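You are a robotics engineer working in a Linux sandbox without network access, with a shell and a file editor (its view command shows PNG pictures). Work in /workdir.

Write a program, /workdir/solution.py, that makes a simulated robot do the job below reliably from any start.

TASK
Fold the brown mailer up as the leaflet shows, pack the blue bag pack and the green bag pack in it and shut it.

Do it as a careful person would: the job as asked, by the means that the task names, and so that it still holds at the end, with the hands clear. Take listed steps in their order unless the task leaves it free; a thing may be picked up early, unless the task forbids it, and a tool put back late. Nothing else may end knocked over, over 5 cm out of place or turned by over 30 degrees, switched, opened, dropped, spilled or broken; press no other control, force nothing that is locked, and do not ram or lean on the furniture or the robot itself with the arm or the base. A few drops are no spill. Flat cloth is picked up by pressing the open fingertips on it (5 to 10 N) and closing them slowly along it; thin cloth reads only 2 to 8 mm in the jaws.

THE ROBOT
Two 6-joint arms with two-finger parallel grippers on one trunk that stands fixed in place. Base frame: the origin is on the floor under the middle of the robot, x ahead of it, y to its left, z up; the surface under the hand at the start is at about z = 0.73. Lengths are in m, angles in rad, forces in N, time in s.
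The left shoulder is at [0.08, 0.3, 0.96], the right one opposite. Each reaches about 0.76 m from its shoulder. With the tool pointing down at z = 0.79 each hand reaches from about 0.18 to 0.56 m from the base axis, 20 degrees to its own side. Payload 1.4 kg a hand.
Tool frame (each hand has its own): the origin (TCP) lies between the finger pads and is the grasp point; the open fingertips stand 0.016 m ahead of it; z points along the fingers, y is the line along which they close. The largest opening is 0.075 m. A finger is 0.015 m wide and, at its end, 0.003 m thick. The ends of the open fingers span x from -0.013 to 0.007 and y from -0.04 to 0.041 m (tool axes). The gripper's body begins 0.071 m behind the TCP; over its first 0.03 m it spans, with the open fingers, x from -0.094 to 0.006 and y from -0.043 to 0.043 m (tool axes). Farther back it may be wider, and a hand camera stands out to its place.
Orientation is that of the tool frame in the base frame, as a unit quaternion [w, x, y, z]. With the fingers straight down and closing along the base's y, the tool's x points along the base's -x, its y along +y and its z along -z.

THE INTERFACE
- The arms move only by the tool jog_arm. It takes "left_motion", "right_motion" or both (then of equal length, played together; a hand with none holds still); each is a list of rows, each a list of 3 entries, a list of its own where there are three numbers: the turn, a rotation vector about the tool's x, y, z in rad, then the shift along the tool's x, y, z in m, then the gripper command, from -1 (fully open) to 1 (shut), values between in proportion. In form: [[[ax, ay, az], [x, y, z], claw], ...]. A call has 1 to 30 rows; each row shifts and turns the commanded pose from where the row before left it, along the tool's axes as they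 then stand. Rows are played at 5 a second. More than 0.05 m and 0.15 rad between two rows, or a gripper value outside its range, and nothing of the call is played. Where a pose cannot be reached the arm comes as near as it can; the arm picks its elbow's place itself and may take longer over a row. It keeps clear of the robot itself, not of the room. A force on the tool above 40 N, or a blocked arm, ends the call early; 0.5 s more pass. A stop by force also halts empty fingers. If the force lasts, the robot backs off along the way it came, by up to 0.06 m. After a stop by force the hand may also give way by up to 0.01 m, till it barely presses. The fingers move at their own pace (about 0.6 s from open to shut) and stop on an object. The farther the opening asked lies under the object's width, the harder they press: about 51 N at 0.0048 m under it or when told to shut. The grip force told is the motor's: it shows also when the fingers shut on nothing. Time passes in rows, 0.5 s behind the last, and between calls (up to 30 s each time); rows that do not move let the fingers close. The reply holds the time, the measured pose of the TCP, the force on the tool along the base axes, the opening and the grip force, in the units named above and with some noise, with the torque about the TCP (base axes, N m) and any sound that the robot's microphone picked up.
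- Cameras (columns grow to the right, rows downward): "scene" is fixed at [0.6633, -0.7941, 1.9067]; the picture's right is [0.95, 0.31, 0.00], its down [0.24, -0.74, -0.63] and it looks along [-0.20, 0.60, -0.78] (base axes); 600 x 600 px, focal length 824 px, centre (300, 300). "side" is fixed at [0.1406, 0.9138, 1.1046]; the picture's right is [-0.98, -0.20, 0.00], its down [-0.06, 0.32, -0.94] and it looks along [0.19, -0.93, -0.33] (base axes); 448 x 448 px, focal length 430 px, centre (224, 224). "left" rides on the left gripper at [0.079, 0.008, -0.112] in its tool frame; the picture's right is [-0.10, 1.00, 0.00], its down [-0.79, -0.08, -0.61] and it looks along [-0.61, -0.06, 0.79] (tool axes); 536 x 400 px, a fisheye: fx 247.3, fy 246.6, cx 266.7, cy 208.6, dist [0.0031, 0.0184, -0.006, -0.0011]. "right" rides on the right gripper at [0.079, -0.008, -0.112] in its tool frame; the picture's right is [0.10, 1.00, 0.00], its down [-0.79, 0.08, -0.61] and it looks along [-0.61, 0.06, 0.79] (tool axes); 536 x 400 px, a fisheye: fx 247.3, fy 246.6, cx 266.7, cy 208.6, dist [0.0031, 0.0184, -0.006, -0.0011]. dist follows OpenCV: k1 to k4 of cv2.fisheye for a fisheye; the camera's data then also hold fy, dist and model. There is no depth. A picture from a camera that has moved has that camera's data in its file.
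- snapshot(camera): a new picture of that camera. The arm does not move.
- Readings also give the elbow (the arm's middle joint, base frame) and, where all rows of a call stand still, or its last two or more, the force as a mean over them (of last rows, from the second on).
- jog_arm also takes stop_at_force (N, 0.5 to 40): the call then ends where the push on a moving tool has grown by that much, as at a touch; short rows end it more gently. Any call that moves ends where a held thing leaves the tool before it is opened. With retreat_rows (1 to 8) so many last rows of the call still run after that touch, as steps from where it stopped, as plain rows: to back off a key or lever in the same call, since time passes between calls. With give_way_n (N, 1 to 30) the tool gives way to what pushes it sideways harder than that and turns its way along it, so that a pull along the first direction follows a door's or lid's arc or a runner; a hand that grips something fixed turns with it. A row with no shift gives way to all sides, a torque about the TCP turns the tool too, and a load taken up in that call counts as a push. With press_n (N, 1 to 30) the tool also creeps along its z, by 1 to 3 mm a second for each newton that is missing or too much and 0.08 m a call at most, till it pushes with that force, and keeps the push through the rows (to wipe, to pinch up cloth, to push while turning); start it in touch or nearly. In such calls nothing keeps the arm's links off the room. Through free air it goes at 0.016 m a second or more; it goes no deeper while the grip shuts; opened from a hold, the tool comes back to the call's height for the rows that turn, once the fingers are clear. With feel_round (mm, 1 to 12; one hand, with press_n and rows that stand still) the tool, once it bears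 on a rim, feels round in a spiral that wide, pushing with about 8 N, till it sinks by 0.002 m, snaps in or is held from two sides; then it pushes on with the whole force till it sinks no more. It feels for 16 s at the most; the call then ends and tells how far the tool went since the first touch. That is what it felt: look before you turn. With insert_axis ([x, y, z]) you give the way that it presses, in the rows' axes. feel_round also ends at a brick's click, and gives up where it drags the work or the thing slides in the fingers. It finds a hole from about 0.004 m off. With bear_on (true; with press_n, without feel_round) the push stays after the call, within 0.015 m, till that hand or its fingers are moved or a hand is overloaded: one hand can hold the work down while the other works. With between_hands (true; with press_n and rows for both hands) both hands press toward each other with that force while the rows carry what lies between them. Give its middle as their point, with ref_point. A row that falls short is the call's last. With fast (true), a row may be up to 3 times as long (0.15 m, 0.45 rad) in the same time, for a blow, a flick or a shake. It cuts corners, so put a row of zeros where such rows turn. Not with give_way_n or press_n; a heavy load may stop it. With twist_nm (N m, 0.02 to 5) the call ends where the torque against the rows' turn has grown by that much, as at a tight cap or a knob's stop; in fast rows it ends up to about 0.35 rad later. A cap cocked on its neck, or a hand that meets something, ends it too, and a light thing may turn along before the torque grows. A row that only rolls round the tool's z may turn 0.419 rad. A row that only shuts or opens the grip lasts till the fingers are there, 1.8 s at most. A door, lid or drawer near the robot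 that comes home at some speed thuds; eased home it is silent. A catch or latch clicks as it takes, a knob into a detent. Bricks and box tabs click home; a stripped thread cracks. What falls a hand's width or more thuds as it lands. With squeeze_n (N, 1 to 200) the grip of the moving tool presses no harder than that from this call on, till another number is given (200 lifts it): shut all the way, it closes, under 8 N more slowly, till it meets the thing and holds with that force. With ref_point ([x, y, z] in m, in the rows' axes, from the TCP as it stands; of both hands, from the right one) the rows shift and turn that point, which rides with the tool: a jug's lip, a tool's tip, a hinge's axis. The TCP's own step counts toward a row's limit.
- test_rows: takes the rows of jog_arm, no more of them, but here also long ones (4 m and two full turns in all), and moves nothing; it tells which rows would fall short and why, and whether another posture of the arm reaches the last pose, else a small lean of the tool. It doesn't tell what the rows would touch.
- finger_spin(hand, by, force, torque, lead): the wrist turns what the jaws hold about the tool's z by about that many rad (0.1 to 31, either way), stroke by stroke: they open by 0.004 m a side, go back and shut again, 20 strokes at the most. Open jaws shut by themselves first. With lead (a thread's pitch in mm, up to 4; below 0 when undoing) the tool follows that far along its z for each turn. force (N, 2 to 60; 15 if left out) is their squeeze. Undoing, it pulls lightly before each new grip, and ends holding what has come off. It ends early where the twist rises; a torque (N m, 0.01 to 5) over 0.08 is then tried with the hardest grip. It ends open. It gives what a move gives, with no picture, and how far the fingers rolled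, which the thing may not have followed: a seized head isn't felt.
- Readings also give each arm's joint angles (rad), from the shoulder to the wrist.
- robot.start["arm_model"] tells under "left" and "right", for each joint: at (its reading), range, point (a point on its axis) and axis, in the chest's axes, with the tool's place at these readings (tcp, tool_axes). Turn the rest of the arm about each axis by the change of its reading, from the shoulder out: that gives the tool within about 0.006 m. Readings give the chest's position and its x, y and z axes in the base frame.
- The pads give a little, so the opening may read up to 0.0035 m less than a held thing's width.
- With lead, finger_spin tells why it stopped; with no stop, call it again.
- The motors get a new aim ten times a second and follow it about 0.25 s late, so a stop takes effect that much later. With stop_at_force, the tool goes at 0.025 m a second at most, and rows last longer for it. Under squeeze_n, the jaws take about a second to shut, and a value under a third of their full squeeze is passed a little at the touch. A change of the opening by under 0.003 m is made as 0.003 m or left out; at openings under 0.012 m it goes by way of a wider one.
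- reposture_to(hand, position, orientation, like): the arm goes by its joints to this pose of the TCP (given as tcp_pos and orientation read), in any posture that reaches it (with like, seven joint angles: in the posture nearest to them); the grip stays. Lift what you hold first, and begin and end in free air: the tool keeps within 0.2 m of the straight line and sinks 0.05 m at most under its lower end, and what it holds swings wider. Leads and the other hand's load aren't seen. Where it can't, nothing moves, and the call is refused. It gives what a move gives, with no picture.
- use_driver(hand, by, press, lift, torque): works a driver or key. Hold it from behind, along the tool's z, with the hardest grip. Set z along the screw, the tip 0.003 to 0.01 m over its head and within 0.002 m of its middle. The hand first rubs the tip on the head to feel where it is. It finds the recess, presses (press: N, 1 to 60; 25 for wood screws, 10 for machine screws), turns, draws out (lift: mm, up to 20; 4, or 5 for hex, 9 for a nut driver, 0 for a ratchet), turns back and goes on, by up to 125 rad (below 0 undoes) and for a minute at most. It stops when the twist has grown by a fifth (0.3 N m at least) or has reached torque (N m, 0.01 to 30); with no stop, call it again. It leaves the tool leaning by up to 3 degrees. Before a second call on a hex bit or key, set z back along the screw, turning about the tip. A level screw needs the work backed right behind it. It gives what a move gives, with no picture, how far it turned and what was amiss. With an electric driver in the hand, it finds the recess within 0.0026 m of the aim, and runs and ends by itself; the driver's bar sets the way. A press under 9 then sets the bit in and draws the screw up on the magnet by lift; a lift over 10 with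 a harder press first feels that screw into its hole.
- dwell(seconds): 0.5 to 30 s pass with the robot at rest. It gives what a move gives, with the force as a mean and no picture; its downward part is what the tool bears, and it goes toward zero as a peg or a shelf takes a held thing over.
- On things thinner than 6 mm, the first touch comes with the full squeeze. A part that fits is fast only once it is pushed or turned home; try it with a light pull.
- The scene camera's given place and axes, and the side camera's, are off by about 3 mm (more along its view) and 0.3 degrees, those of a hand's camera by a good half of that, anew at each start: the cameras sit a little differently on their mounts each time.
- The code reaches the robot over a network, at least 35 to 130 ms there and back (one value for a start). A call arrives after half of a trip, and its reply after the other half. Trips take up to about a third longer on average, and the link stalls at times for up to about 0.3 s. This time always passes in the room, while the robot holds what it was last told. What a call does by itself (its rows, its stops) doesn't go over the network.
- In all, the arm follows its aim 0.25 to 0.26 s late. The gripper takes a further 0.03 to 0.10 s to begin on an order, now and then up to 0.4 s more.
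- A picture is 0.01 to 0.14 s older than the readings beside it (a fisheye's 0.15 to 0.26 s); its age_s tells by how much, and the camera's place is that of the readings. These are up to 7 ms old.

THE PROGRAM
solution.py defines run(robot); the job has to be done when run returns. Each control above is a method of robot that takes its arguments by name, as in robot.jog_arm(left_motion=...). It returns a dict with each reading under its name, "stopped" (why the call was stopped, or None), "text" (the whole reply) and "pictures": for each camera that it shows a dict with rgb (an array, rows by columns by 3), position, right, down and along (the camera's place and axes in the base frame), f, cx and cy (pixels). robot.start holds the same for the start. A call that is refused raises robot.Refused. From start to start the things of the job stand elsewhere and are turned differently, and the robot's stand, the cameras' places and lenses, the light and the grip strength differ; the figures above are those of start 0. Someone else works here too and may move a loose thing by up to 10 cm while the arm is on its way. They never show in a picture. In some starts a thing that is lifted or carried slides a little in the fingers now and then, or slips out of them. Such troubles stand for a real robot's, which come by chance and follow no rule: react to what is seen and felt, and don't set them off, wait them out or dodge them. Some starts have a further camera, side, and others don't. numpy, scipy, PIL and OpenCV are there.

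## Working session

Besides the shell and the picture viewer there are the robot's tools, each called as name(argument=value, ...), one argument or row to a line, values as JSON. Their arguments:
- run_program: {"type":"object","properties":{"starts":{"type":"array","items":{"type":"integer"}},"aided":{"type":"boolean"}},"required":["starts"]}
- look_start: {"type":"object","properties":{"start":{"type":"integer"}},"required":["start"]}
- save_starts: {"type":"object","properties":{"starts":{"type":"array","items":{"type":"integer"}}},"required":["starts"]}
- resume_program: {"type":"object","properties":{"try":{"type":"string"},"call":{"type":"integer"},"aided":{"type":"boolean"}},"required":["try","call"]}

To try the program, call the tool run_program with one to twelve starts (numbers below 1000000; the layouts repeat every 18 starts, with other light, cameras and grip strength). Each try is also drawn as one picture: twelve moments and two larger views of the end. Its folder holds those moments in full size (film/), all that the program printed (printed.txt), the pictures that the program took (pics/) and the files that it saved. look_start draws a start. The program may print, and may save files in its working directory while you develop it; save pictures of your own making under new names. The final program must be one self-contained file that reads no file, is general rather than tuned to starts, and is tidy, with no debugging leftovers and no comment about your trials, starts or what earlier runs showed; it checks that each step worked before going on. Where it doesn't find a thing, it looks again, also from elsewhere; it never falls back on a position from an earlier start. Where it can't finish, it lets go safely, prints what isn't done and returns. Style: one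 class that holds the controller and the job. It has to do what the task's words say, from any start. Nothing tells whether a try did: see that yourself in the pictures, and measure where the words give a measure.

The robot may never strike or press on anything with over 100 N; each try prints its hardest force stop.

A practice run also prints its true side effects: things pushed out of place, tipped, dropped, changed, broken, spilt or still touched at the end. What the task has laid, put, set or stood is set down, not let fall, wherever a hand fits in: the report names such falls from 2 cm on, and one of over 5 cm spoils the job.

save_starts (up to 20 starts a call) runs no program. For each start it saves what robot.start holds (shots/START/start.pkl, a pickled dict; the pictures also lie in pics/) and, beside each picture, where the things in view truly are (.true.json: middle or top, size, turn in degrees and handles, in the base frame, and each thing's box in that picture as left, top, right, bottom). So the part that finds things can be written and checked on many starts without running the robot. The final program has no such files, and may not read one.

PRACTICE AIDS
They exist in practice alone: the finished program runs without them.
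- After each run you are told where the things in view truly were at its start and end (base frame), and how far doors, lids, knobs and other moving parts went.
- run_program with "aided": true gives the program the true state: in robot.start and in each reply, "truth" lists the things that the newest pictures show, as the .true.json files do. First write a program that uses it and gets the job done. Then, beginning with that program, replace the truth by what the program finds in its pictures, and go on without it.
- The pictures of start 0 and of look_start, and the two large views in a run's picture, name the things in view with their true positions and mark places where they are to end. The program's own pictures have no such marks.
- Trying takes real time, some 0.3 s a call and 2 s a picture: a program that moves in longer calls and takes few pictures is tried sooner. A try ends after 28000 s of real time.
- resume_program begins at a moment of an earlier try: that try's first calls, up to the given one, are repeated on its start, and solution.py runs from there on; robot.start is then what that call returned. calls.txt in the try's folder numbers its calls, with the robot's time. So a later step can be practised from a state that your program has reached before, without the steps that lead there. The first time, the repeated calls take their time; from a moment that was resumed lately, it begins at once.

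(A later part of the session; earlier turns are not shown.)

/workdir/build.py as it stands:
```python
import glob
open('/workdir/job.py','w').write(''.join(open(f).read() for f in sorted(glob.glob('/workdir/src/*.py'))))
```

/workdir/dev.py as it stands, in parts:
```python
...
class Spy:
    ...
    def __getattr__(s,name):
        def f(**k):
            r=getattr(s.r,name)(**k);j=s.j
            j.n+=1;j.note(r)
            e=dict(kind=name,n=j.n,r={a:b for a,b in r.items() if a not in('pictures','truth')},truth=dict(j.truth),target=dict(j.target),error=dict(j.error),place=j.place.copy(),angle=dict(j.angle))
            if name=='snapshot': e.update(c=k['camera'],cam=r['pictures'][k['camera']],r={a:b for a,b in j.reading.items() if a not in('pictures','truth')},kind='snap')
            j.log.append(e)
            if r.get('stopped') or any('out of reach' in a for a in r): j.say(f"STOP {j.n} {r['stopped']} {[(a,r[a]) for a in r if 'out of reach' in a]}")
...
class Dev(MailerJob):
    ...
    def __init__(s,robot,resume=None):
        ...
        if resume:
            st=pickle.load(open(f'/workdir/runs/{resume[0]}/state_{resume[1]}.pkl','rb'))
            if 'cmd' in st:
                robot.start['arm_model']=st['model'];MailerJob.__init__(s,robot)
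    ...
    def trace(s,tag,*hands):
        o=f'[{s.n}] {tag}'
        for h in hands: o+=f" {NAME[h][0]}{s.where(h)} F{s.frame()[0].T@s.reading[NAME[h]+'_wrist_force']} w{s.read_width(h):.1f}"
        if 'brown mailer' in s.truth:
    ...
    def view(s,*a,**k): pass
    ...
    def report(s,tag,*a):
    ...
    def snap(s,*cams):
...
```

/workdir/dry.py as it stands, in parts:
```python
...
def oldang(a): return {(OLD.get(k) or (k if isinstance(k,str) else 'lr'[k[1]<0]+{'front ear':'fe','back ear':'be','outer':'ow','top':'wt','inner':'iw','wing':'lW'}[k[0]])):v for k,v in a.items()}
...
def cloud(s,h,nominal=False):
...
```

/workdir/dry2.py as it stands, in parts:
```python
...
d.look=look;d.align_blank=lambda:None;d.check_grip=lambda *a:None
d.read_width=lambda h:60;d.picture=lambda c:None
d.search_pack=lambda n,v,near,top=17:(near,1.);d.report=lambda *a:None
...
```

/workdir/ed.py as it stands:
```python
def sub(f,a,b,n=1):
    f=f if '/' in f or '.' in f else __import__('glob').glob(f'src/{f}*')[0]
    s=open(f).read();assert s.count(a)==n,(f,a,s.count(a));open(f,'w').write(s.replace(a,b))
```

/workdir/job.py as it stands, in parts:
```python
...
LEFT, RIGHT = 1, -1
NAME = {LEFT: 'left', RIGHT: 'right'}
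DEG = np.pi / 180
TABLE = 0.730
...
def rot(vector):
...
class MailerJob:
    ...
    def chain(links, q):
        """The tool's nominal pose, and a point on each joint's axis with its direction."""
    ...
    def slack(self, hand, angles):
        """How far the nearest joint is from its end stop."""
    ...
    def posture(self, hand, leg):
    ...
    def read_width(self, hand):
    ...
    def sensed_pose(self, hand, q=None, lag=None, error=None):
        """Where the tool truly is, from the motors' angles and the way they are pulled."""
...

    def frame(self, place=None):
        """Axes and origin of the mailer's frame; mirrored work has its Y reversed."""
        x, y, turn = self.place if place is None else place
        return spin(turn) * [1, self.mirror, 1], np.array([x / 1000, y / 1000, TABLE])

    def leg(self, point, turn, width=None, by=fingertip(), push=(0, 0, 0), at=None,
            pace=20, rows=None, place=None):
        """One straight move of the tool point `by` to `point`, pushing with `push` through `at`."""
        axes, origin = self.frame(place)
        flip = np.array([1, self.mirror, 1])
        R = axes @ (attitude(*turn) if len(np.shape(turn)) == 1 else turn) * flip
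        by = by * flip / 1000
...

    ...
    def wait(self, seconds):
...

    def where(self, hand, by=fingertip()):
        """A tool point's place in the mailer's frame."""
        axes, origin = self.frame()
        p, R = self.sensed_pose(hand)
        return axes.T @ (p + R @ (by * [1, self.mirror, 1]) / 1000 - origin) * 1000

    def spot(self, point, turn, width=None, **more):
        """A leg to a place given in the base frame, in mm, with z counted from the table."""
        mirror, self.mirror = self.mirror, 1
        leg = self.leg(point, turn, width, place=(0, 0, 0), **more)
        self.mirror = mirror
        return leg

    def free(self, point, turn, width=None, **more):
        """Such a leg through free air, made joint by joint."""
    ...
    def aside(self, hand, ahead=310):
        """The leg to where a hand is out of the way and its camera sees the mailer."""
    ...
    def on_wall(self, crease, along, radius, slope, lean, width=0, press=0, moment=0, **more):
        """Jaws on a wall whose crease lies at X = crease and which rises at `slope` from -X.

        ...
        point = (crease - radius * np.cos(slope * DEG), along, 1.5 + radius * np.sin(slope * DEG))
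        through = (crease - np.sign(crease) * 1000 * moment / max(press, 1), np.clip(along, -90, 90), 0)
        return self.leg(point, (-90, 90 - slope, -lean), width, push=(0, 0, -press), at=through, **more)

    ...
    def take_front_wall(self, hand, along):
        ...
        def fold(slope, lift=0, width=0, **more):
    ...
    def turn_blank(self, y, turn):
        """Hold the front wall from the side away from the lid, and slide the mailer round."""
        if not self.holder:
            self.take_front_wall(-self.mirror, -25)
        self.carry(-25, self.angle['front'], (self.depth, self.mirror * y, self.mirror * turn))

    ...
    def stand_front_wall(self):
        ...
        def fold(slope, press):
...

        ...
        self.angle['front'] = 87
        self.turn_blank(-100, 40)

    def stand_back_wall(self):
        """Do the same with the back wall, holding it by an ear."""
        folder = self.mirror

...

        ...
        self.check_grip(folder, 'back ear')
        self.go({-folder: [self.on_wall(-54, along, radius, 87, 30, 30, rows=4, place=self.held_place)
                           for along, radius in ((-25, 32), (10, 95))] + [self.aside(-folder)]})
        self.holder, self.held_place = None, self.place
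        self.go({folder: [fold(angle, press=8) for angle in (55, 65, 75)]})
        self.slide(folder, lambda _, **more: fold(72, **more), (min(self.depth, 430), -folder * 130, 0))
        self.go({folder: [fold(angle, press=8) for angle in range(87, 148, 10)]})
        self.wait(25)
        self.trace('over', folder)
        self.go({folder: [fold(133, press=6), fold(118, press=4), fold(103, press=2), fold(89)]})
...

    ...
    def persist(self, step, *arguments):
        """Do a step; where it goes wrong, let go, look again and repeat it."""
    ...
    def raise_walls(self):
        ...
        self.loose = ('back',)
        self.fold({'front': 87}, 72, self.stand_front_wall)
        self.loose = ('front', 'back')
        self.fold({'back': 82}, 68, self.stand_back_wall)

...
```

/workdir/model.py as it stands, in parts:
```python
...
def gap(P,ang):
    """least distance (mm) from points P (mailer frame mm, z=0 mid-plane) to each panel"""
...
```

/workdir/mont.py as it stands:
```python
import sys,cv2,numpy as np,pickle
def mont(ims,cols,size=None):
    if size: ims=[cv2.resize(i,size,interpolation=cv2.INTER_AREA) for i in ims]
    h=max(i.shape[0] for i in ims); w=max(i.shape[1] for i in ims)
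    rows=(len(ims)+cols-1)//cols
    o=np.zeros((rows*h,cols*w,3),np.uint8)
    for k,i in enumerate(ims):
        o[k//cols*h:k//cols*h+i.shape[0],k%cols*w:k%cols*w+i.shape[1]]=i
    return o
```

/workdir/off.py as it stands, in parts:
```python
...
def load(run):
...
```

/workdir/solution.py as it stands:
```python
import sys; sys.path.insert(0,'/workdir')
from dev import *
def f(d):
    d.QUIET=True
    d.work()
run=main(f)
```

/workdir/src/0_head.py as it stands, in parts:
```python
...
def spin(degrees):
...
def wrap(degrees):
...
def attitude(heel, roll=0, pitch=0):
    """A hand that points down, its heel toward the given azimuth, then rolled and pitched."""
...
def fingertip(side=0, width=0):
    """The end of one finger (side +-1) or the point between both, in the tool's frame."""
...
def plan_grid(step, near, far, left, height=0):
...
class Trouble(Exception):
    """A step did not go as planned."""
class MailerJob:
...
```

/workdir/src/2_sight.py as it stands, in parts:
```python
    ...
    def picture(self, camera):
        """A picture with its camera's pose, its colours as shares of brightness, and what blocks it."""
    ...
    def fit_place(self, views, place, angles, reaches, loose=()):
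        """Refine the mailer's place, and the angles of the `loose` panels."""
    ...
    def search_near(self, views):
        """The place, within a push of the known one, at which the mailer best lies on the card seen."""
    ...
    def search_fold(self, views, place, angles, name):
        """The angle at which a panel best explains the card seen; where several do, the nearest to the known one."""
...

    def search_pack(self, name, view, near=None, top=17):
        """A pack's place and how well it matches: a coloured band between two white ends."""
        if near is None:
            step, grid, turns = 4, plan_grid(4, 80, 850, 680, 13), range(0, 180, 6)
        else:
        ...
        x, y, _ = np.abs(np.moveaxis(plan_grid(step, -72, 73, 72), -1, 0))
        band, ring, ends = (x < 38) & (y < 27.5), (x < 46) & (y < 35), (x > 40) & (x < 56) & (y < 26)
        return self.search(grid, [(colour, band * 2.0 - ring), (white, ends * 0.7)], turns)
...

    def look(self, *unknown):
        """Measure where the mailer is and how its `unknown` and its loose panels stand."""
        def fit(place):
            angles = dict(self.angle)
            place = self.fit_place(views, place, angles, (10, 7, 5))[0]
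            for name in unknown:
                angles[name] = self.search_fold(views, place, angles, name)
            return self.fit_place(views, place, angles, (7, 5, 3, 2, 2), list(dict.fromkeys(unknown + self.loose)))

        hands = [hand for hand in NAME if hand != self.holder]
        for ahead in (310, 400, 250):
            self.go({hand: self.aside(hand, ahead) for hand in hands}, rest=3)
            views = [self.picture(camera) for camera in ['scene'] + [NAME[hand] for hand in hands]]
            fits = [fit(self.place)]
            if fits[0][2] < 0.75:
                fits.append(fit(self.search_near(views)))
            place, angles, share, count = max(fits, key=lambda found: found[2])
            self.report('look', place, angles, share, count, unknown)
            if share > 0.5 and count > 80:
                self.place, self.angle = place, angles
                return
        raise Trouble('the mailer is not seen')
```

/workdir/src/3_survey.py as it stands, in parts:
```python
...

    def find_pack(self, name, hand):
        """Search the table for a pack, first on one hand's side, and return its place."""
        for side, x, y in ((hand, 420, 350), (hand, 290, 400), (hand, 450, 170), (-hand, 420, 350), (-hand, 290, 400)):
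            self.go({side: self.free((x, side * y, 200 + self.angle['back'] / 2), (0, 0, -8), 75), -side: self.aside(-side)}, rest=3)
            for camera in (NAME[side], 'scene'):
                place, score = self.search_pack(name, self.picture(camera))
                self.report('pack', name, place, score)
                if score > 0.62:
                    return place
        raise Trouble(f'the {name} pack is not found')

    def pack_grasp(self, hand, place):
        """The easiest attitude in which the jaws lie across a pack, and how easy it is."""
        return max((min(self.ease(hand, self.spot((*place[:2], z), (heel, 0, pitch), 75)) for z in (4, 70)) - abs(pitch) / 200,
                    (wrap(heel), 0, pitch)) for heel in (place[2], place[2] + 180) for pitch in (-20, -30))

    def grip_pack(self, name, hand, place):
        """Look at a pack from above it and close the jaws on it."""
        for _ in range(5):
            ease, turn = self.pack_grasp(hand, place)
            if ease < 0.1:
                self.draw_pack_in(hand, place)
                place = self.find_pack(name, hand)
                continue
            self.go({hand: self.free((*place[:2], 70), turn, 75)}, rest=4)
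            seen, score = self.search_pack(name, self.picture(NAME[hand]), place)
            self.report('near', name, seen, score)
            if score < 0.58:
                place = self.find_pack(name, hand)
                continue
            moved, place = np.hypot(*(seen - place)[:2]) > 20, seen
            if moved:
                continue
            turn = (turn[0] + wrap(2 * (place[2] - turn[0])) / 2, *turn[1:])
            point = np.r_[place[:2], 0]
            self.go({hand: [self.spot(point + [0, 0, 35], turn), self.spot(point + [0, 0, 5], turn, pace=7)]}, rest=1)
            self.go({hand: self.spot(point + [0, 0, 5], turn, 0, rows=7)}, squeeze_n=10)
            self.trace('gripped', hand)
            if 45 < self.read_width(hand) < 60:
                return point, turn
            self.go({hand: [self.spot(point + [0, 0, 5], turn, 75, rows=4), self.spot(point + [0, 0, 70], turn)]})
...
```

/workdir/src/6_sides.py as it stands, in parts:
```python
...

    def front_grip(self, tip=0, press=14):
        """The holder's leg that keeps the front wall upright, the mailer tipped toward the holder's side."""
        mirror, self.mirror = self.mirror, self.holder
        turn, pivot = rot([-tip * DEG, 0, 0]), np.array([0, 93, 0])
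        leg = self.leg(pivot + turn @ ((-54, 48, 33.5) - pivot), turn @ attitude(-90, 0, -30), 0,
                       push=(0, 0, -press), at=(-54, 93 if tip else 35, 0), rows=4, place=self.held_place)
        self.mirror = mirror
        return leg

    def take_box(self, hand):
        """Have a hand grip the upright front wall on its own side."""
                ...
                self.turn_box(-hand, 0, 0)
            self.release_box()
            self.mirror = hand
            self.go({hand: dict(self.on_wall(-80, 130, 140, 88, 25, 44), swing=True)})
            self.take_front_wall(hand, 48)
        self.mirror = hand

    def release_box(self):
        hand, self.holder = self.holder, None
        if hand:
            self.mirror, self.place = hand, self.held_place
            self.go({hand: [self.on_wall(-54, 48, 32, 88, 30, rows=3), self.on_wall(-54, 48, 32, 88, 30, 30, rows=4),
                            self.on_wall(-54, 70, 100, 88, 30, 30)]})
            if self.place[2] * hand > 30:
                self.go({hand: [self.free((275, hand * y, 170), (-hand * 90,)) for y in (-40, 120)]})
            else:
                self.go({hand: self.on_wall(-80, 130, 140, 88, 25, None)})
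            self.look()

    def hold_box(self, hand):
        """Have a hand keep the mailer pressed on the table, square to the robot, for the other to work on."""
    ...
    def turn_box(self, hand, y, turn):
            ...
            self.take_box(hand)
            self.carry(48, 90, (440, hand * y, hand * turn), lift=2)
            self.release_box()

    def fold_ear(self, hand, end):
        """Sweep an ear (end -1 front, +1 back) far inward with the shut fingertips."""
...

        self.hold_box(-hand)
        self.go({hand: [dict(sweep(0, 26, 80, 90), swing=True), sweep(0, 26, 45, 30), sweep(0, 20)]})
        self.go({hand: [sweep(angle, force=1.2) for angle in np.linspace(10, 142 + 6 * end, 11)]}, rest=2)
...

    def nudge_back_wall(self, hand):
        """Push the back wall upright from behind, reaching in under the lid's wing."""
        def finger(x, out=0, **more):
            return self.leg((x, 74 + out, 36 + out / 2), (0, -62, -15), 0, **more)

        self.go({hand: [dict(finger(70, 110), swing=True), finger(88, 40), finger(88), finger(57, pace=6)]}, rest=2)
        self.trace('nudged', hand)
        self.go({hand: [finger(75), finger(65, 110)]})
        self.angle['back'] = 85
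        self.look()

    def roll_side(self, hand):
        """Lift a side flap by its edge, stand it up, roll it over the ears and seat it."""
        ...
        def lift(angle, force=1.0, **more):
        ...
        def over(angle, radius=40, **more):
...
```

```bash
cd /workdir; cat > fr2.py <<'E'
from off import *
np.set_printoptions(precision=2)
for run in sys.argv[1:]:
    D=pickle.load(open(f'runs/{run}/log.pkl','rb'));d=MailerJob(Rb);d.links=D['links'];L=D['log']
    for h in NAME:
        out=[]
        for i,e in enumerate(L[1:-1],1):
            if e['kind']=='jog_arm' and L[i+1]['kind']=='snap':
                q=np.array(e['r'][NAME[h]+'_joint angles'])[JOINTS];q0=np.array(L[i-1]['r'][NAME[h]+'_joint angles'])[JOINTS];t=e['target'][h]
                if np.abs(q-q0).max()>.2 and d.chain(d.links[h],q)[0][2]>.81: out.append((e['n'],(t-q)/DEG,np.sign(q-q0)*(np.abs(q-q0)>.03),q))
        print(run,h)
        for n,l,s,q in out[:9]+out[9::3]: print('  ',n,l,''.join('-0+'[int(x)+1] for x in s),q)
E
python fr2.py 055_start9 | head -50; python - <<'E'
import pickle
for s in(9,3,2): 
    D=pickle.load(open(f'shots/{s}/start.pkl','rb'));print({k:v for k,v in D.items() if 'orient' in k or 'joint' in k})
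E
```

```text
055_start9 1
   3 [-0.49  0.94  0.22 -1.15  0.28  0.02] ++--++ [ 0.62  1.07  0.71  1.17  1.57 -0.01]
   5 [-0.28 -1.05 -0.4   1.58 -1.07 -1.11] --++-- [ 0.53  0.82  1.25  1.29  1.2  -1.06]
   7 [ 0.54  0.76 -0.51  0.25  0.62  0.14] ++-+++ [0.67 0.86 1.18 1.36 1.92 1.08]
   9 [-0.51 -0.48  0.3  -0.3  -1.11 -1.62] --+--- [-0.51  0.28  1.77  1.25  1.21 -0.58]
   20 [ 0.14  1.59 -2.34  0.19  0.3  -0.11] ++--++ [-0.13  0.35  1.55  1.06  1.56 -0.16]
   22 [ 0.34  0.91  0.44 -0.39 -0.8  -1.21] +++--- [ 0.1   0.59  1.75  0.43  1.46 -0.35]
   27 [-0.4  -0.95 -1.38  1.21 -0.7  -1.43] 0--+00 [-0.49  0.42  1.97  0.38  1.41 -0.49]
   29 [-0.61 -0.47 -0.9   0.52 -0.87 -1.5 ] 0--+-- [-0.5   0.28  1.76  1.26  1.2  -0.58]
   42 [-0.03 -0.25 -1.59  1.6  -1.16  0.61] --0+0+ [-0.51  0.28  1.77  1.24  1.2  -0.58]
   46 [-0.15 -0.47  0.59  2.01 -1.16  0.84] --++0+ [-0.51  0.28  1.77  1.24  1.2  -0.58]
   56 [ 0.13  1.8  -2.4   0.07  0.27  0.47] ++--++ [ 0.62  0.79  1.24  0.89  1.57 -0.05]
   65 [ 0.26 -1.73  0.88 -1.17  0.15 -1.24] +-0-+- [0.72 0.45 1.92 0.12 1.96 0.46]
   71 [-0.32 -0.9   0.48  0.99  0.33 -0.09] --++++ [-0.5   0.28  1.77  1.26  1.21 -0.56]
   163 [-0.61 -0.76 -1.55  1.53  0.36 -1.7 ] ---++- [-0.5   0.28  1.76  1.26  1.21 -0.56]
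055_start9 -1
   11 [ 0.4   0.13  0.89 -1.5   2.02  0.89] ++--++ [ 0.56  0.97  0.92  1.07  1.54 -0.02]
   13 [-0.28 -2.27  2.16 -1.01 -0.35 -0.17] --++-- [ 0.43  0.7   1.46  1.33  1.16 -1.02]
   15 [ 0.64  1.86 -1.93  1.24  0.97  1.06] +000++ [0.6  0.7  1.46 1.31 1.9  1.13]
   17 [ 0.32 -1.88  1.41  0.03  0.08 -0.17] --++-- [-0.47  0.36  1.69  1.36  1.16 -0.46]
   29 [ 0.8   0.96 -0.8  -1.19  1.96  1.23] ++--++ [-0.12  0.45  1.4   1.21  1.53 -0.07]
   31 [ 0.07 -1.99  1.64 -1.6   0.3  -0.21] --+--- [-0.25  0.23  2.27  0.45  1.31 -0.69]
   36 [ 0.61 -1.63 -0.74  0.12  1.93  0.07] 0--+00 [-0.46  0.48  1.89  0.5   1.41 -0.37]
   38 [ 0.31 -1.68 -0.49  0.05  0.22  0.28] 0--+-- [-0.47  0.36  1.68  1.36  1.16 -0.46]
   42 [ 0.31 -1.57 -1.24  1.65  0.16  1.5 ] ---+-+ [-0.47  0.36  1.69  1.33  1.16 -0.45]
   46 [-0.15 -1.68 -0.78  2.34 -0.07  1.21] ---+-+ [-0.46  0.36  1.68  1.32  1.17 -0.45]
   73 [ 0.22  0.96 -0.45 -0.93  1.9   0.59] ++--++ [0.62 0.93 0.98 1.09 1.52 0.03]
   79 [-0.33 -0.68 -1.    1.32 -0.22 -0.11] --+--+ [0.43 0.56 1.8  0.33 1.32 1.22]
   85 [-0.32 -0.2   1.46 -1.54 -0.71 -0.35] -+-+-- [ 0.49  0.95  0.97  1.31  1.02 -1.6 ]
   168 [ 0.58  0.28 -0.8   0.53  0.84  1.71] -+-+0+ [-0.47  0.38  1.68  1.35  1.18 -0.46]
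   197 [ 0.47 -2.23  1.61 -0.16  1.47  0.5 ] --+++- [-0.47  0.36  1.68  1.36  1.17 -0.47]
   226 [ 0.81 -2.46  2.3  -0.45  1.36  0.67] --+++- [-0.47  0.37  1.67  1.36  1.17 -0.47]
   255 [ 0.69 -1.83  0.58  0.87  1.64  0.39] --+++- [-0.47  0.36  1.7   1.34  1.17 -0.47]
   284 [-0.22 -2.06  1.21  0.53  1.76 -0.42] --+++- [-0.46  0.36  1.69  1.35  1.17 -0.45]
   313 [-0.22 -2.46  1.96  0.07  1.64 -0.53] --+++- [-0.46  0.37  1.68  1.35  1.17 -0.45]
{'left_orientation': [0.002, 0.004, 1.0, -0.003], 'left_joint angles': [0.593, 0.372, 0.0, 1.531, 1.232, 1.569, 0.586], 'right_orientation': [0.002, -0.002, 1.0, 0.002], 'right_joint angles': [0.19, 0.293, 0.0, 1.641, 1.203, 1.567, 0.187]}
{'left_orientation': [0.004, 0.003, 1.0, 0.002], 'left_joint angles': [0.545, 0.288, 0.0, 1.644, 1.204, 1.578, 0.539], 'right_orientation': [0.002, 0.006, 1.0, -0.006], 'right_joint angles': [-0.66, 0.426, 0.0, 1.449, 1.257, 1.576, -0.648]}
{'left_orientation': [-0.004, -0.003, 1.0, 0.003], 'left_joint angles': [-0.51, 0.11, 0.0, 1.719, 1.318, 1.581, -0.504], 'right_orientation': [0.002, -0.003, 1.0, 0.005], 'right_joint angles': [0.272, 0.227, 0.0, 1.723, 1.185, 1.562, 0.267]}
```

```bash
cd /workdir; for s in 2 3 9 12; do stat -c '%n %y' runs/055_start$s/{solution.py,log.pkl,film.png} | cut -c1-60; done; cat > t6.py <<'E'
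from dry import *
d=Dev(Rb,('040_start16','ready'));d.mirror=1;d.place=np.array([430,-130,0.]);d.held_place=d.place;d.view=lambda *a,**k:None
def cl(th,front,along=120,r=34,lean=50):
    d.angle.update(front=front,back=th);leg=d.on_wall(54,along,r,180-th,lean);d.aim[1]=d.posture(1,leg);d.width[1]=3
    R,t=d.frame();c=(cloud(d,1)-t)@R*1000;c=c[np.abs(c).max(1)<400]
    g=model.gap(np.c_[-c[:,1],c[:,0],c[:,2]-1.5],oldang(d.angle))
    return f"{th} {front} r{r} lean{lean} z{c[:,2].min():.0f} slack {d.slack(1,d.aim[1]):.2f} "+' '.join(f'{k}={g[k]:.0f}' for k in('fw','lfe','low','liw'))
for th in(147,151,155):
    for front in(87,72): print(cl(th,front))
E
python t6.py
```

```text
runs/055_start2/solution.py 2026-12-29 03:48:50.332822713 +0
runs/055_start2/log.pkl 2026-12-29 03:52:11.531392131 +0000
runs/055_start2/film.png 1970-01-01 00:00:00.000000000 +0000
runs/055_start3/solution.py 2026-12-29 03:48:50.584598398 +0
runs/055_start3/log.pkl 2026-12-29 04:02:48.379415407 +0000
runs/055_start3/film.png 1970-01-01 00:00:00.000000000 +0000
runs/055_start9/solution.py 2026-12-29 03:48:50.706624091 +0
runs/055_start9/log.pkl 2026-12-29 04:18:20.803449487 +0000
runs/055_start9/film.png 1970-01-01 00:00:00.000000000 +0000
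runs/055_start12/solution.py 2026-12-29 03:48:49.679384754 +
runs/055_start12/log.pkl 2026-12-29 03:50:54.399389312 +0000
runs/055_start12/film.png 1970-01-01 00:00:00.000000000 +000
147 87 r34 lean50 z11 slack 0.18 fw=13 lfe=-1 low=13 liw=8
147 72 r34 lean50 z11 slack 0.18 fw=7 lfe=1 low=13 liw=8
151 87 r34 lean50 z4 slack 0.08 fw=14 lfe=-1 low=12 liw=1
151 72 r34 lean50 z4 slack 0.08 fw=8 lfe=-1 low=12 liw=1
155 87 r34 lean50 z-2 slack -0.03 fw=14 lfe=-1 low=10 liw=-1
155 72 r34 lean50 z-2 slack -0.03 fw=7 lfe=-1 low=10 liw=-1
```

```bash
cd /workdir; python - <<'E'
from ed import sub
# mirror as a parameter
sub('1','''    def frame(self, place=None):
        """Axes and origin of the mailer's frame; mirrored work has its Y reversed."""
        x, y, turn = self.place if place is None else place
        return spin(turn) * [1, self.mirror, 1], np.array([x / 1000, y / 1000, TABLE])
''','''    def frame(self, place=None, mirror=None):
        """Axes and origin of the mailer's frame; mirrored work has its Y reversed."""
        x, y, turn = self.place if place is None else place
        return spin(turn) * [1, mirror or self.mirror, 1], np.array([x / 1000, y / 1000, TABLE])
''')
sub('1',"pace=20, rows=None, place=None):","pace=20, rows=None, place=None, mirror=None):")
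sub('1',"""        axes, origin = self.frame(place)
        flip = np.array([1, self.mirror, 1])
""","""        axes, origin = self.frame(place, mirror)
        flip = np.array([1, mirror or self.mirror, 1])
""")
sub('1',"""        mirror, self.mirror = self.mirror, 1
        leg = self.leg(point, turn, width, place=(0, 0, 0), **more)
        self.mirror = mirror
        return leg
""","""        return self.leg(point, turn, width, place=(0, 0, 0), mirror=1, **more)
""")
sub('1','''    def where(self, hand, by=fingertip()):
        """A tool point's place in the mailer's frame."""
        axes, origin = self.frame()
        p, R = self.sensed_pose(hand)
        return axes.T @ (p + R @ (by * [1, self.mirror, 1]) / 1000 - origin) * 1000
''','''    def where(self, hand):
        """The fingertips' place in the base frame, in mm with z counted from the table, and the hand's axes."""
        p, R = self.sensed_pose(hand)
        return (p - [0, 0, TABLE]) * 1000 + R @ fingertip(), R
''')
sub('1',"""            p, R = self.sensed_pose(hand)
            tip = (p - [0, 0, TABLE]) * 1000 + R @ fingertip()
""","""            tip, R = self.where(hand)
""",2)
sub('dev.py',"{s.where(h)} F","{s.frame()[0].T@(s.where(h)[0]-[*s.place[:2],0])} F")
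sub('dev.py',"place=j.place.copy(),angle=dict(j.angle))","place=j.place.copy(),angle=dict(j.angle),st={a:(dict(b) if isinstance(b,dict) else b) for a,b in j.__dict__.items() if a not in('robot','log','reading','sounds')})")
sub('dev.py',"""            st=pickle.load(open(f'/workdir/runs/{resume[0]}/state_{resume[1]}.pkl','rb'))
""","""            if isinstance(resume[1],int):
                e=[e for e in pickle.load(open(f'/workdir/runs/{resume[0]}/log.pkl','rb'))['log'] if e['n']==resume[1]][0];st=dict(e['st'],reading=e['r'],sounds=[])
            else: st=pickle.load(open(f'/workdir/runs/{resume[0]}/state_{resume[1]}.pkl','rb'))
""")
# look
s=open('src/2_sight.py').read();a=s.index("    def look(self");s=s[:a]+'''    def look(self, *unknown):
        """Measure where the mailer is and how its `unknown` panels and its lid stand."""
        loose = list(dict.fromkeys(unknown + self.loose))

        def fits(place):
            angles = dict(self.angle)
            rough = self.fit_place(views, place, angles, (14, 10, 7))[0]
            for name in unknown:
                angles[name] = self.search_fold(views, rough, angles, name)
            starts = [{**angles, name: angles[name] + change} for name in loose[:2] for change in (-7, 7)]
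            return [self.fit_place(views, place, start, (14, 10, 7, 5, 3, 2, 2), loose) for start in [angles] + starts]

        hands = [hand for hand in NAME if hand != self.holder]
        for ahead in (310, 400, 250):
            self.go({hand: self.aside(hand, ahead) for hand in hands}, rest=3)
            views = [self.picture(camera) for camera in ['scene'] + [NAME[hand] for hand in hands]]
            found = fits(self.place)
            if max(fit[2] for fit in found) < 0.75:
                found += fits(self.search_near(views))
            best = max(fit[2] for fit in found)
            place, angles, share, count = next(fit for fit in found if fit[2] > best - 0.03)
            self.report('look', place, angles, share, count, unknown)
            if share > 0.5 and count > 60:
                self.place, self.angle = place, angles
                return
        raise Trouble('the mailer is not seen')
''';open('src/2_sight.py','w').write(s)
sub('2','''    def search_pack(self, name, view, near=None, top=17):
        """A pack's place and how well it matches: a coloured band between two white ends."""''','''    def search_pack(self, name, view, near=None, top=17, half=27.5):
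        """A pack's place and how well it matches: a coloured band between two white ends."""''')
sub('2',"plan_grid(4, 80, 850, 680, 13)","plan_grid(4, 80, 850, 680, top - 4)")
sub('2',"(x < 38) & (y < 27.5), (x < 46) & (y < 35), (x > 40) & (x < 56) & (y < 26)","(x < 38) & (y < half), (x < 46) & (y < half + 7.5), (x > 40) & (x < 56) & (y < half - 1.5)")
# packs
s=open('src/3_survey.py').read();a=s.index("    def find_pack(self");s=s[:a]+'''    def find_pack(self, name, hand):
        """Search the table for a pack, first on one hand's side, and return its place."""
        views, height = [], 200 + self.angle['back'] / 2
        for side, x, y in ((hand, 420, 350), (hand, 290, 400), (hand, 450, 170), (-hand, 420, 350), (-hand, 290, 400)):
            self.go({side: self.free((x, side * y, height), (0, 0, -8), 75), -side: self.aside(-side)}, rest=3)
            for camera in (NAME[side], 'scene'):
                views.append(self.picture(camera))
                place, score = self.search_pack(name, views[-1])
                self.report('pack', name, place, score)
                if score > 0.62:
                    return place
        place, score = max((self.search_pack(name, view, top=45, half=12) for view in views), key=lambda found: found[1])
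        self.report('edge', name, place, score)
        if score > 0.5:
            self.topple_pack(place)
        raise Trouble(f'the {name} pack is not found lying flat')

    def topple_pack(self, place):
        """Lay a pack that stands on its edge flat again, toward the middle of the table."""
        hand, top, across = LEFT if place[1] > 0 else RIGHT, np.r_[place[:2], 40], spin(place[2])[:, 1]
        across *= np.sign(across[:2] @ ((self.depth, hand * 300) - place[:2]))
        turn = self.pack_grasp(hand, place)[1]
        self.go({hand: self.free(top - 40 * across + [0, 0, 50], turn, 0), -hand: self.aside(-hand)})
        self.go({hand: [self.spot(top - 40 * across, turn), self.spot(top + 25 * across, turn, pace=6),
                        self.spot(top + 25 * across + [0, 0, 50], turn)]})

    def pack_grasp(self, hand, place):
        """How easily the jaws lie across a pack, and the best attitude for it."""
        return max((min(0.25, *(self.ease(hand, self.spot((*place[:2], z), (heel, 0, pitch), 75)) for z in (4, 70))) -
                    abs(pitch + 20) / 300, (wrap(heel), 0, pitch))
                   for heel in (place[2], place[2] + 180) for pitch in (-30, -20, -5, 10))

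    def grip_pack(self, name, hand, place):
        """Come down on a pack, looking at it on the way, and close the jaws on it."""
        def sight(height, **more):
            point = np.r_[place[:2], height]
            self.go({hand: dict(self.spot(point, turn, 75), **more)}, rest=4)
            seen, score = self.search_pack(name, self.picture(NAME[hand]), place)
            self.report('near', name, seen, score)
            return seen, score, point - self.where(hand)[0]

        for _ in range(6):
            ease, turn = self.pack_grasp(hand, place)
            if ease < 0.08:
                self.shove_pack(hand, place)
                place = self.find_pack(name, hand)
                continue
            seen, score, _ = sight(70, swing=True, pace=0.035)
            if score < 0.58 or np.hypot(*(seen - place)[:2]) > 20:
                place = seen if score >= 0.58 else self.find_pack(name, hand)
                continue
            place, turn = seen, (turn[0] + wrap(2 * (seen[2] - turn[0])) / 2, *turn[1:])
            seen, score, miss = sight(32, pace=0.01)
            point = np.r_[place[:2] + np.clip(miss[:2], -12, 12), 0]
            if score > 0.4 and np.hypot(*(seen - place)[:2]) < 12:
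                self.go({hand: self.spot(point + [0, 0, 5], turn, pace=6)}, rest=2)
                self.trace('astride', hand)
                if self.where(hand)[0][2] < 12:
                    self.go({hand: self.spot(point + [0, 0, 5], turn, 0, rows=7)}, squeeze_n=10)
                    self.trace('gripped', hand)
                    if 50 < self.read_width(hand) < 60:
                        return point, turn
            self.go({hand: [self.spot(*self.where(hand), 75, rows=4), self.spot(point + [0, 0, 70], turn)]}, squeeze_n=200)
        raise Trouble(f'the {name} pack cannot be gripped')

    def shove_pack(self, hand, place):
        """Slide a pack that lies too near or too far for a grip toward an easy place, with the fingertips on it."""
        top, way = np.r_[place[:2], 17], np.r_[(400, hand * 330) - place[:2], 0]
        way /= np.linalg.norm(way)
        heel = np.arctan2(place[1] - hand * 300, place[0] - 80) / DEG
        turn = max(((heel + swerve, 0, pitch) for swerve in (0, -70, 70) for pitch in (-40, -10, 15)),
                   key=lambda turn: min(self.ease(hand, self.spot(top + [0, 0, z], turn, 0)) for z in (0, 40)))
        self.go({hand: self.free(top + [0, 0, 40], turn, 0)})
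        self.go({hand: [self.spot(top, turn, pace=7), self.spot(top, turn, push=(0, 0, -5), rows=3),
                        self.spot(top + 70 * way, turn, push=2 * way - [0, 0, 5], pace=10),
                        self.spot(top + 70 * way + [0, 0, 60], turn)]})

    def move_pack_aside(self, name, hand):
        """Lay a pack well to the side, where the folding does not reach it and a hand takes it easily."""
        place = self.find_pack(name, hand)
        hand = LEFT if place[1] > 0 else RIGHT
        goal = np.array([self.depth - 25, hand * 470, 0])
        if any(np.hypot(*(goal - other)[:2]) < 130 for other in self.packs.values()):
            goal += [120, -hand * 40, 0]
        for _ in range(4):
            if abs(place[1]) > 400 and place[0] < goal[0] + 60 and self.pack_grasp(hand, place)[0] > 0.2:
                self.packs[name] = place
                return
            point, turn = self.grip_pack(name, hand, place)
            final = (0, 0, turn[2])
            self.go({hand: [self.spot(point + [0, 0, 15], turn), self.spot(goal + [0, 0, 15], final),
                            self.spot(goal + [0, 0, 4], final, pace=7)]}, rest=1)
            self.trace('aside', hand)
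            self.go({hand: [self.spot(goal + [0, 0, 4], final, 75, rows=4), self.spot(goal + [0, 0, 70], final)]},
                    rest=3, squeeze_n=200)
            place, score = self.search_pack(name, self.picture(NAME[hand]), goal * [1, 1, 0])
            self.report('laid', name, place, score)
            if score < 0.58:
                place = self.find_pack(name, hand)
        raise Trouble(f'the {name} pack cannot be moved aside')
''';open('src/3_survey.py','w').write(s)
# walls
sub('5',"np.clip(along, -90, 90), 0)","np.clip(along, -75, 75), 0)")
sub('5',"""        if not self.holder:
            self.turn_blank(-100, 40)
""","""        if not self.holder and self.angle['back'] < 65:
            self.turn_blank(-100, 40)
""")
sub('5',"""        self.go({-folder: [self.on_wall(-54, along, radius, 87, 30, 30, rows=4, place=self.held_place)
                           for along, radius in ((-25, 32), (10, 95))] + [self.aside(-folder)]})
""","""        if self.holder:
            self.go({self.holder: [self.on_wall(-54, along, radius, 70, 30, width, rows=4, place=self.held_place)
                                   for along, radius, width in ((-25, 32, 0), (-25, 32, 30), (10, 95, 30))] +
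                                  [self.aside(self.holder)]})
        self.angle['front'] = 75
""")
sub('5',"for angle in range(87, 148, 10)]})\n        self.wait(25)\n        self.trace('over', folder)","for angle in range(89, 150, 10)]})\n        self.wait(25)\n        self.snap('scene')\n        self.trace('over', folder)")
# sides
s=open('src/6_sides.py').read()
a=s.index("    def front_grip(");b=s.index("    def take_box(")
s=s[:a]+'''    def front_grip(self, tip=0, press=14):
        """The holder's leg that keeps the front wall upright, the mailer tipped toward the holder's side."""
        turn, pivot = rot([-tip * DEG, 0, 0]), np.array([0, 93, 0])
        return self.leg(pivot + turn @ ((-54, 48, 33.5) - pivot), turn @ attitude(-90, 0, -30), 0, push=(0, 0, -press),
                        at=(-54, 93 if tip else 35, 0), rows=4, place=self.held_place, mirror=self.holder)

'''+s[b:]
a=s.index("    def release_box(");b=s.index("    def hold_box(")
s=s[:a]+'''    def release_box(self):
        def jaws(crease, along, radius, width, **more):
            return self.on_wall(crease, along, radius, 89, 30, width, place=self.held_place, mirror=hand, **more)

        hand, self.holder = self.holder, None
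        self.go({hand: [jaws(-54, 48, 32, 0, rows=3), jaws(-54, 48, 32, 30, rows=4), jaws(-54, 70, 100, 30)]})
        if self.place[2] * hand > 30:
            self.go({hand: [self.free((275, hand * y, 170), (-hand * 90,)) for y in (-40, 120)]})
        else:
            self.go({hand: jaws(-80, 130, 140, 30)})

'''+s[b:]
a=s.index("    def nudge_back_wall(");b=s.index("    def roll_side(")
s=s[:a]+'''    def nudge_back_wall(self, hand):
        """Push the back wall upright from behind, reaching in under the lid's wing; returns the way back."""
        def finger(x, out=0, **more):
            return self.leg((x, 74 + out, 36 + out / 2), (0, -62, -15), 0, mirror=hand, **more)

        self.go({hand: [dict(finger(70, 110), swing=True), finger(88, 40), finger(88), finger(57, pace=6)]}, rest=2)
        self.trace('nudged', hand)
        self.angle['back'] = 86
        return {hand: [finger(75), finger(65, 110)]}

'''+s[b:]
a=s.index("        self.hold_box(-hand)\n        if self.angle['back'] < 84")
s=s[:a]+'''        def astride(angle, force=1.5):
            c, s = np.cos(angle * DEG), np.sin(angle * DEG)
            return self.leg((-10, 93 + 42 * c + 3 * s, 42 * s), (0, max(angle - 112, -62), np.interp(angle, (40, 90), (-10, -36))),
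                            66, fingertip(1, 66), push=(0, -force * s, force * c), pace=10)

        self.hold_box(-hand)
        if self.angle['back'] < 85:
            self.go(self.nudge_back_wall(hand))
            self.look()
        if self.angle['top', hand] + self.angle['inner', hand] > 70 and self.angle['outer', hand] > 30:
            self.go({hand: [dict(finger(150, 130, -62, -10, 66), swing=True), finger(150, 85, -62, -10, 66)] +
                           [astride(angle) for angle in (35, 50, 65, 78, 90)]})
            self.snap(NAME[hand])
            self.trace('astride', hand)
        else:
            self.go({-hand: [self.front_grip(0, 2), self.front_grip(9, 2)],
                     hand: [dict(finger(260, 70, -45, 0, 0), swing=True), finger(245, 12, -45, 0, 0)]})
            self.go({hand: lift(6, 0, pace=10)})
            self.go({-hand: self.front_grip(), hand: lift(14, rows=4)})
            self.trace('under', hand)
            self.go({hand: [lift(angle) for angle in (25, 35, 45, 55, 67, 80, 92)] + [over(20)]})
            self.trace('up', hand)
            self.go({hand: [over(angle, pace=10) for angle in (35, 50, 65, 80, 95)]})
        self.go({hand: [over(angle, pace=10) for angle in (110, 125, 140, 155, 170)]})
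        self.snap(NAME[hand])
        self.trace('over', hand)
        self.seat_side(hand)

    def seat_side(self, hand):
        """Squeeze the rolled side flat low down, then stroke it downward till its two tabs click.

        Where they do not, the back wall's ear is in the way, and the other hand holds that wall upright."""
        def jaws(height, width, press=0, **more):
            return self.leg((-10, 96, height), (0, 0, -36), width, fingertip(1, max(width, 10)), (0, 0, -press), **more)

        self.sounds.clear()
        retreat = {}
        for stroke in range(4):
            self.go({hand: [jaws(28, 38, rows=4), jaws(16, 38, rows=6), jaws(18, 0, rows=7)]}, squeeze_n=200)
            self.trace('squeezed', hand)
            if not 5 < self.read_width(hand) < 17:
                raise Trouble('the rolled side is not in the jaws')
            self.go({hand: [jaws(18, 0, rows=2), jaws(10, 0, 16, rows=8), jaws(10, 0, 16, rows=2)]}, squeeze_n=8)
            self.snap(NAME[hand])
            self.trace('stroked', hand)
            seated = ' '.join(self.sounds).count('click') >= 2
            if not seated and self.holder:
                self.release_box()
                retreat = self.nudge_back_wall(-hand)
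                seated = ' '.join(self.sounds).count('click') >= 2
            self.go({hand: jaws(14, 0, rows=4)})
            if seated:
                break
        self.go({hand: [jaws(16, 28, rows=4), self.leg((-50, 91, 90), (0, 0, -36), 28)], **retreat}, squeeze_n=200)
'''
open('src/6_sides.py','w').write(s)
sub('6',"""            self.release_box()
            self.mirror = hand
""","""            if self.holder:
                self.release_box()
                self.look()
            self.mirror = hand
""")
sub('6',"""            self.take_front_wall(hand, 48)
""","""            self.take_front_wall(hand, 48)
            self.angle['front'] = 89
""")
sub('6',"""(440, hand * y, hand * turn), lift=2)
            self.release_box()
""","""(440, hand * y, hand * turn), lift=2)
            self.release_box()
            self.look()
""")
sub('9',"        self.loose = ('front', 'back')\n","")
sub('9',"self.fold({'front': 87}, 72, self.stand_front_wall)","self.persist(self.stand_front_wall)")
sub('5',"""        self.turn_blank(-100, 40)

    def stand_back""","""        self.turn_blank(-100, 40)
        self.look()

    def stand_back""")
E
python build.py; sed -i "s/return (near,1.)/return (near,1.)/; s/d.read_width=lambda h:60/d.read_width=lambda h:10 if d.angle['outer',1]<80 and d.angle['back']>80 else 60/" dry2.py
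cat > t7.py <<'E'
from dry import *
d=Dev(Rb,('055_start9','fold_ear-11'));d.look=lambda *a:d.go({h:d.aside(h) for h in NAME if h!=d.holder});d.read_width=lambda h:10;d.check_grip=lambda *a:None
d.angle.update({('outer',-1):52,('top',-1):42,('inner',-1):69,'back':86,'front':89});d.watch=['l','rlW','llW','bw','rfe','rbe','fw'];d.hold_box(1)
t0=Dev.trace;ims=[]
go=d.go
def g(legs,**k):
    if -1 in legs and isinstance(legs[-1],list) and len(legs[-1])==7:
        for i,l in enumerate(legs[-1]):
            go({-1:l})
            if i in(1,2,3,6): view(d,{('outer',-1):(52,52,52,52,65,78,90)[i]},str(i))
    else: go(legs,**k)
d.go=g;d.watch=['l','rlW','llW','rfe','rbe'];d.roll_side(-1)
cv2.imwrite('v/a.png',np.vstack(LOG[:4]))
E
python t7.py
```

```text
  view 0 1 l {'fw': -0.6}
  view 1 2 l {'fw': -0.6}
  view 1 2 r {'row': 7.8}
  view 2 3 l {'fw': -0.6}
  view 2 3 r {'row': -1.5, 'rwt': 5.7}
  call 198 (8): lim 0.57 r 5 1; hands 70 8; slab 112 8; body 66 1; tips 37 1; far -509; card 7 rlW r 6;
  call 199 (7): lim 0.82 r 3 6; hands 47 7; slab 101 7; body 84 1; tips 40 1; far -493; card 6 rfe r 7;
  call 200 (7): lim 0.82 r 3 1; hands 20 7; slab 93 7; body 91 7; tips 39 7; far -482; card -1 rfe r 4;
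  view 3 6 l {'fw': -0.6}
  view 3 6 r {'rfe': -1.3, 'row': -1.5, 'rwt': 4.6}
  call 201 (12): lim 0.86 r 3 1; hands 25 1; slab 90 5; body 64 12; tips 18 12; far -473; card -1 rfe r 1;
  call 202 (17): lim 0.98 r 3 16; hands 21 5; slab 90 9; body 59 10; tips 12 10; far -472; card -1 rfe r 4;
  call 203 (12): lim 0.97 r 3 3; hands 36 3; slab 45 11; body 53 10; tips 7 10; far -472; card -1 rfe r 1;
  call 204 (11): lim 1.04 l 3 3; hands 14 3; slab 146 1; body 93 1; tips 30 4; far -469; card 50 llW l 1;
  call 206 (30): lim 0.48 l 5 14; hands 80 1; slab 167 1; body 33 23; tips 32 23; far -608; card -1 llW l 22;
  call 208 (4): lim 0.97 r 3 1; hands 80 1; slab 61 1; body 54 1; tips 8 1; far -472; card -1 rfe r 1;
  call 209 (17): lim 0.98 r 3 16; hands 80 1; slab 90 9; body 59 10; tips 12 10; far -472; card -1 rfe r 4;
  call 210 (12): lim 0.97 r 3 3; hands 80 1; slab 45 11; body 53 10; tips 7 10; far -472; card -1 rfe r 1;
  call 211 (4): lim 0.97 r 3 1; hands 80 1; slab 61 1; body 54 1; tips 8 1; far -472; card -1 rfe r 1;
  call 212 (17): lim 0.98 r 3 16; hands 80 1; slab 90 9; body 59 10; tips 12 10; far -472; card -1 rfe r 4;
  call 213 (12): lim 0.97 r 3 3; hands 80 1; slab 45 11; body 53 10; tips 7 10; far -472; card -1 rfe r 1;
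  call 214 (4): lim 0.97 r 3 1; hands 80 1; slab 61 1; body 54 1; tips 8 1; far -472; card -1 rfe r 1;
  call 215 (17): lim 0.98 r 3 16; hands 80 1; slab 90 9; body 59 10; tips 12 10; far -472; card -1 rfe r 4;
  call 216 (12): lim 0.97 r 3 3; hands 80 1; slab 45 11; body 53 10; tips 7 10; far -472; card -1 rfe r 1;
  call 217 (4): lim 0.97 r 3 1; hands 80 1; slab 61 1; body 54 1; tips 8 1; far -472; card -1 rfe r 1;
  call 218 (18): lim 0.48 l 5 16; hands 80 1; slab 59 17; body 34 2; tips 11 1; far -593; card -1 llW l 2;
```

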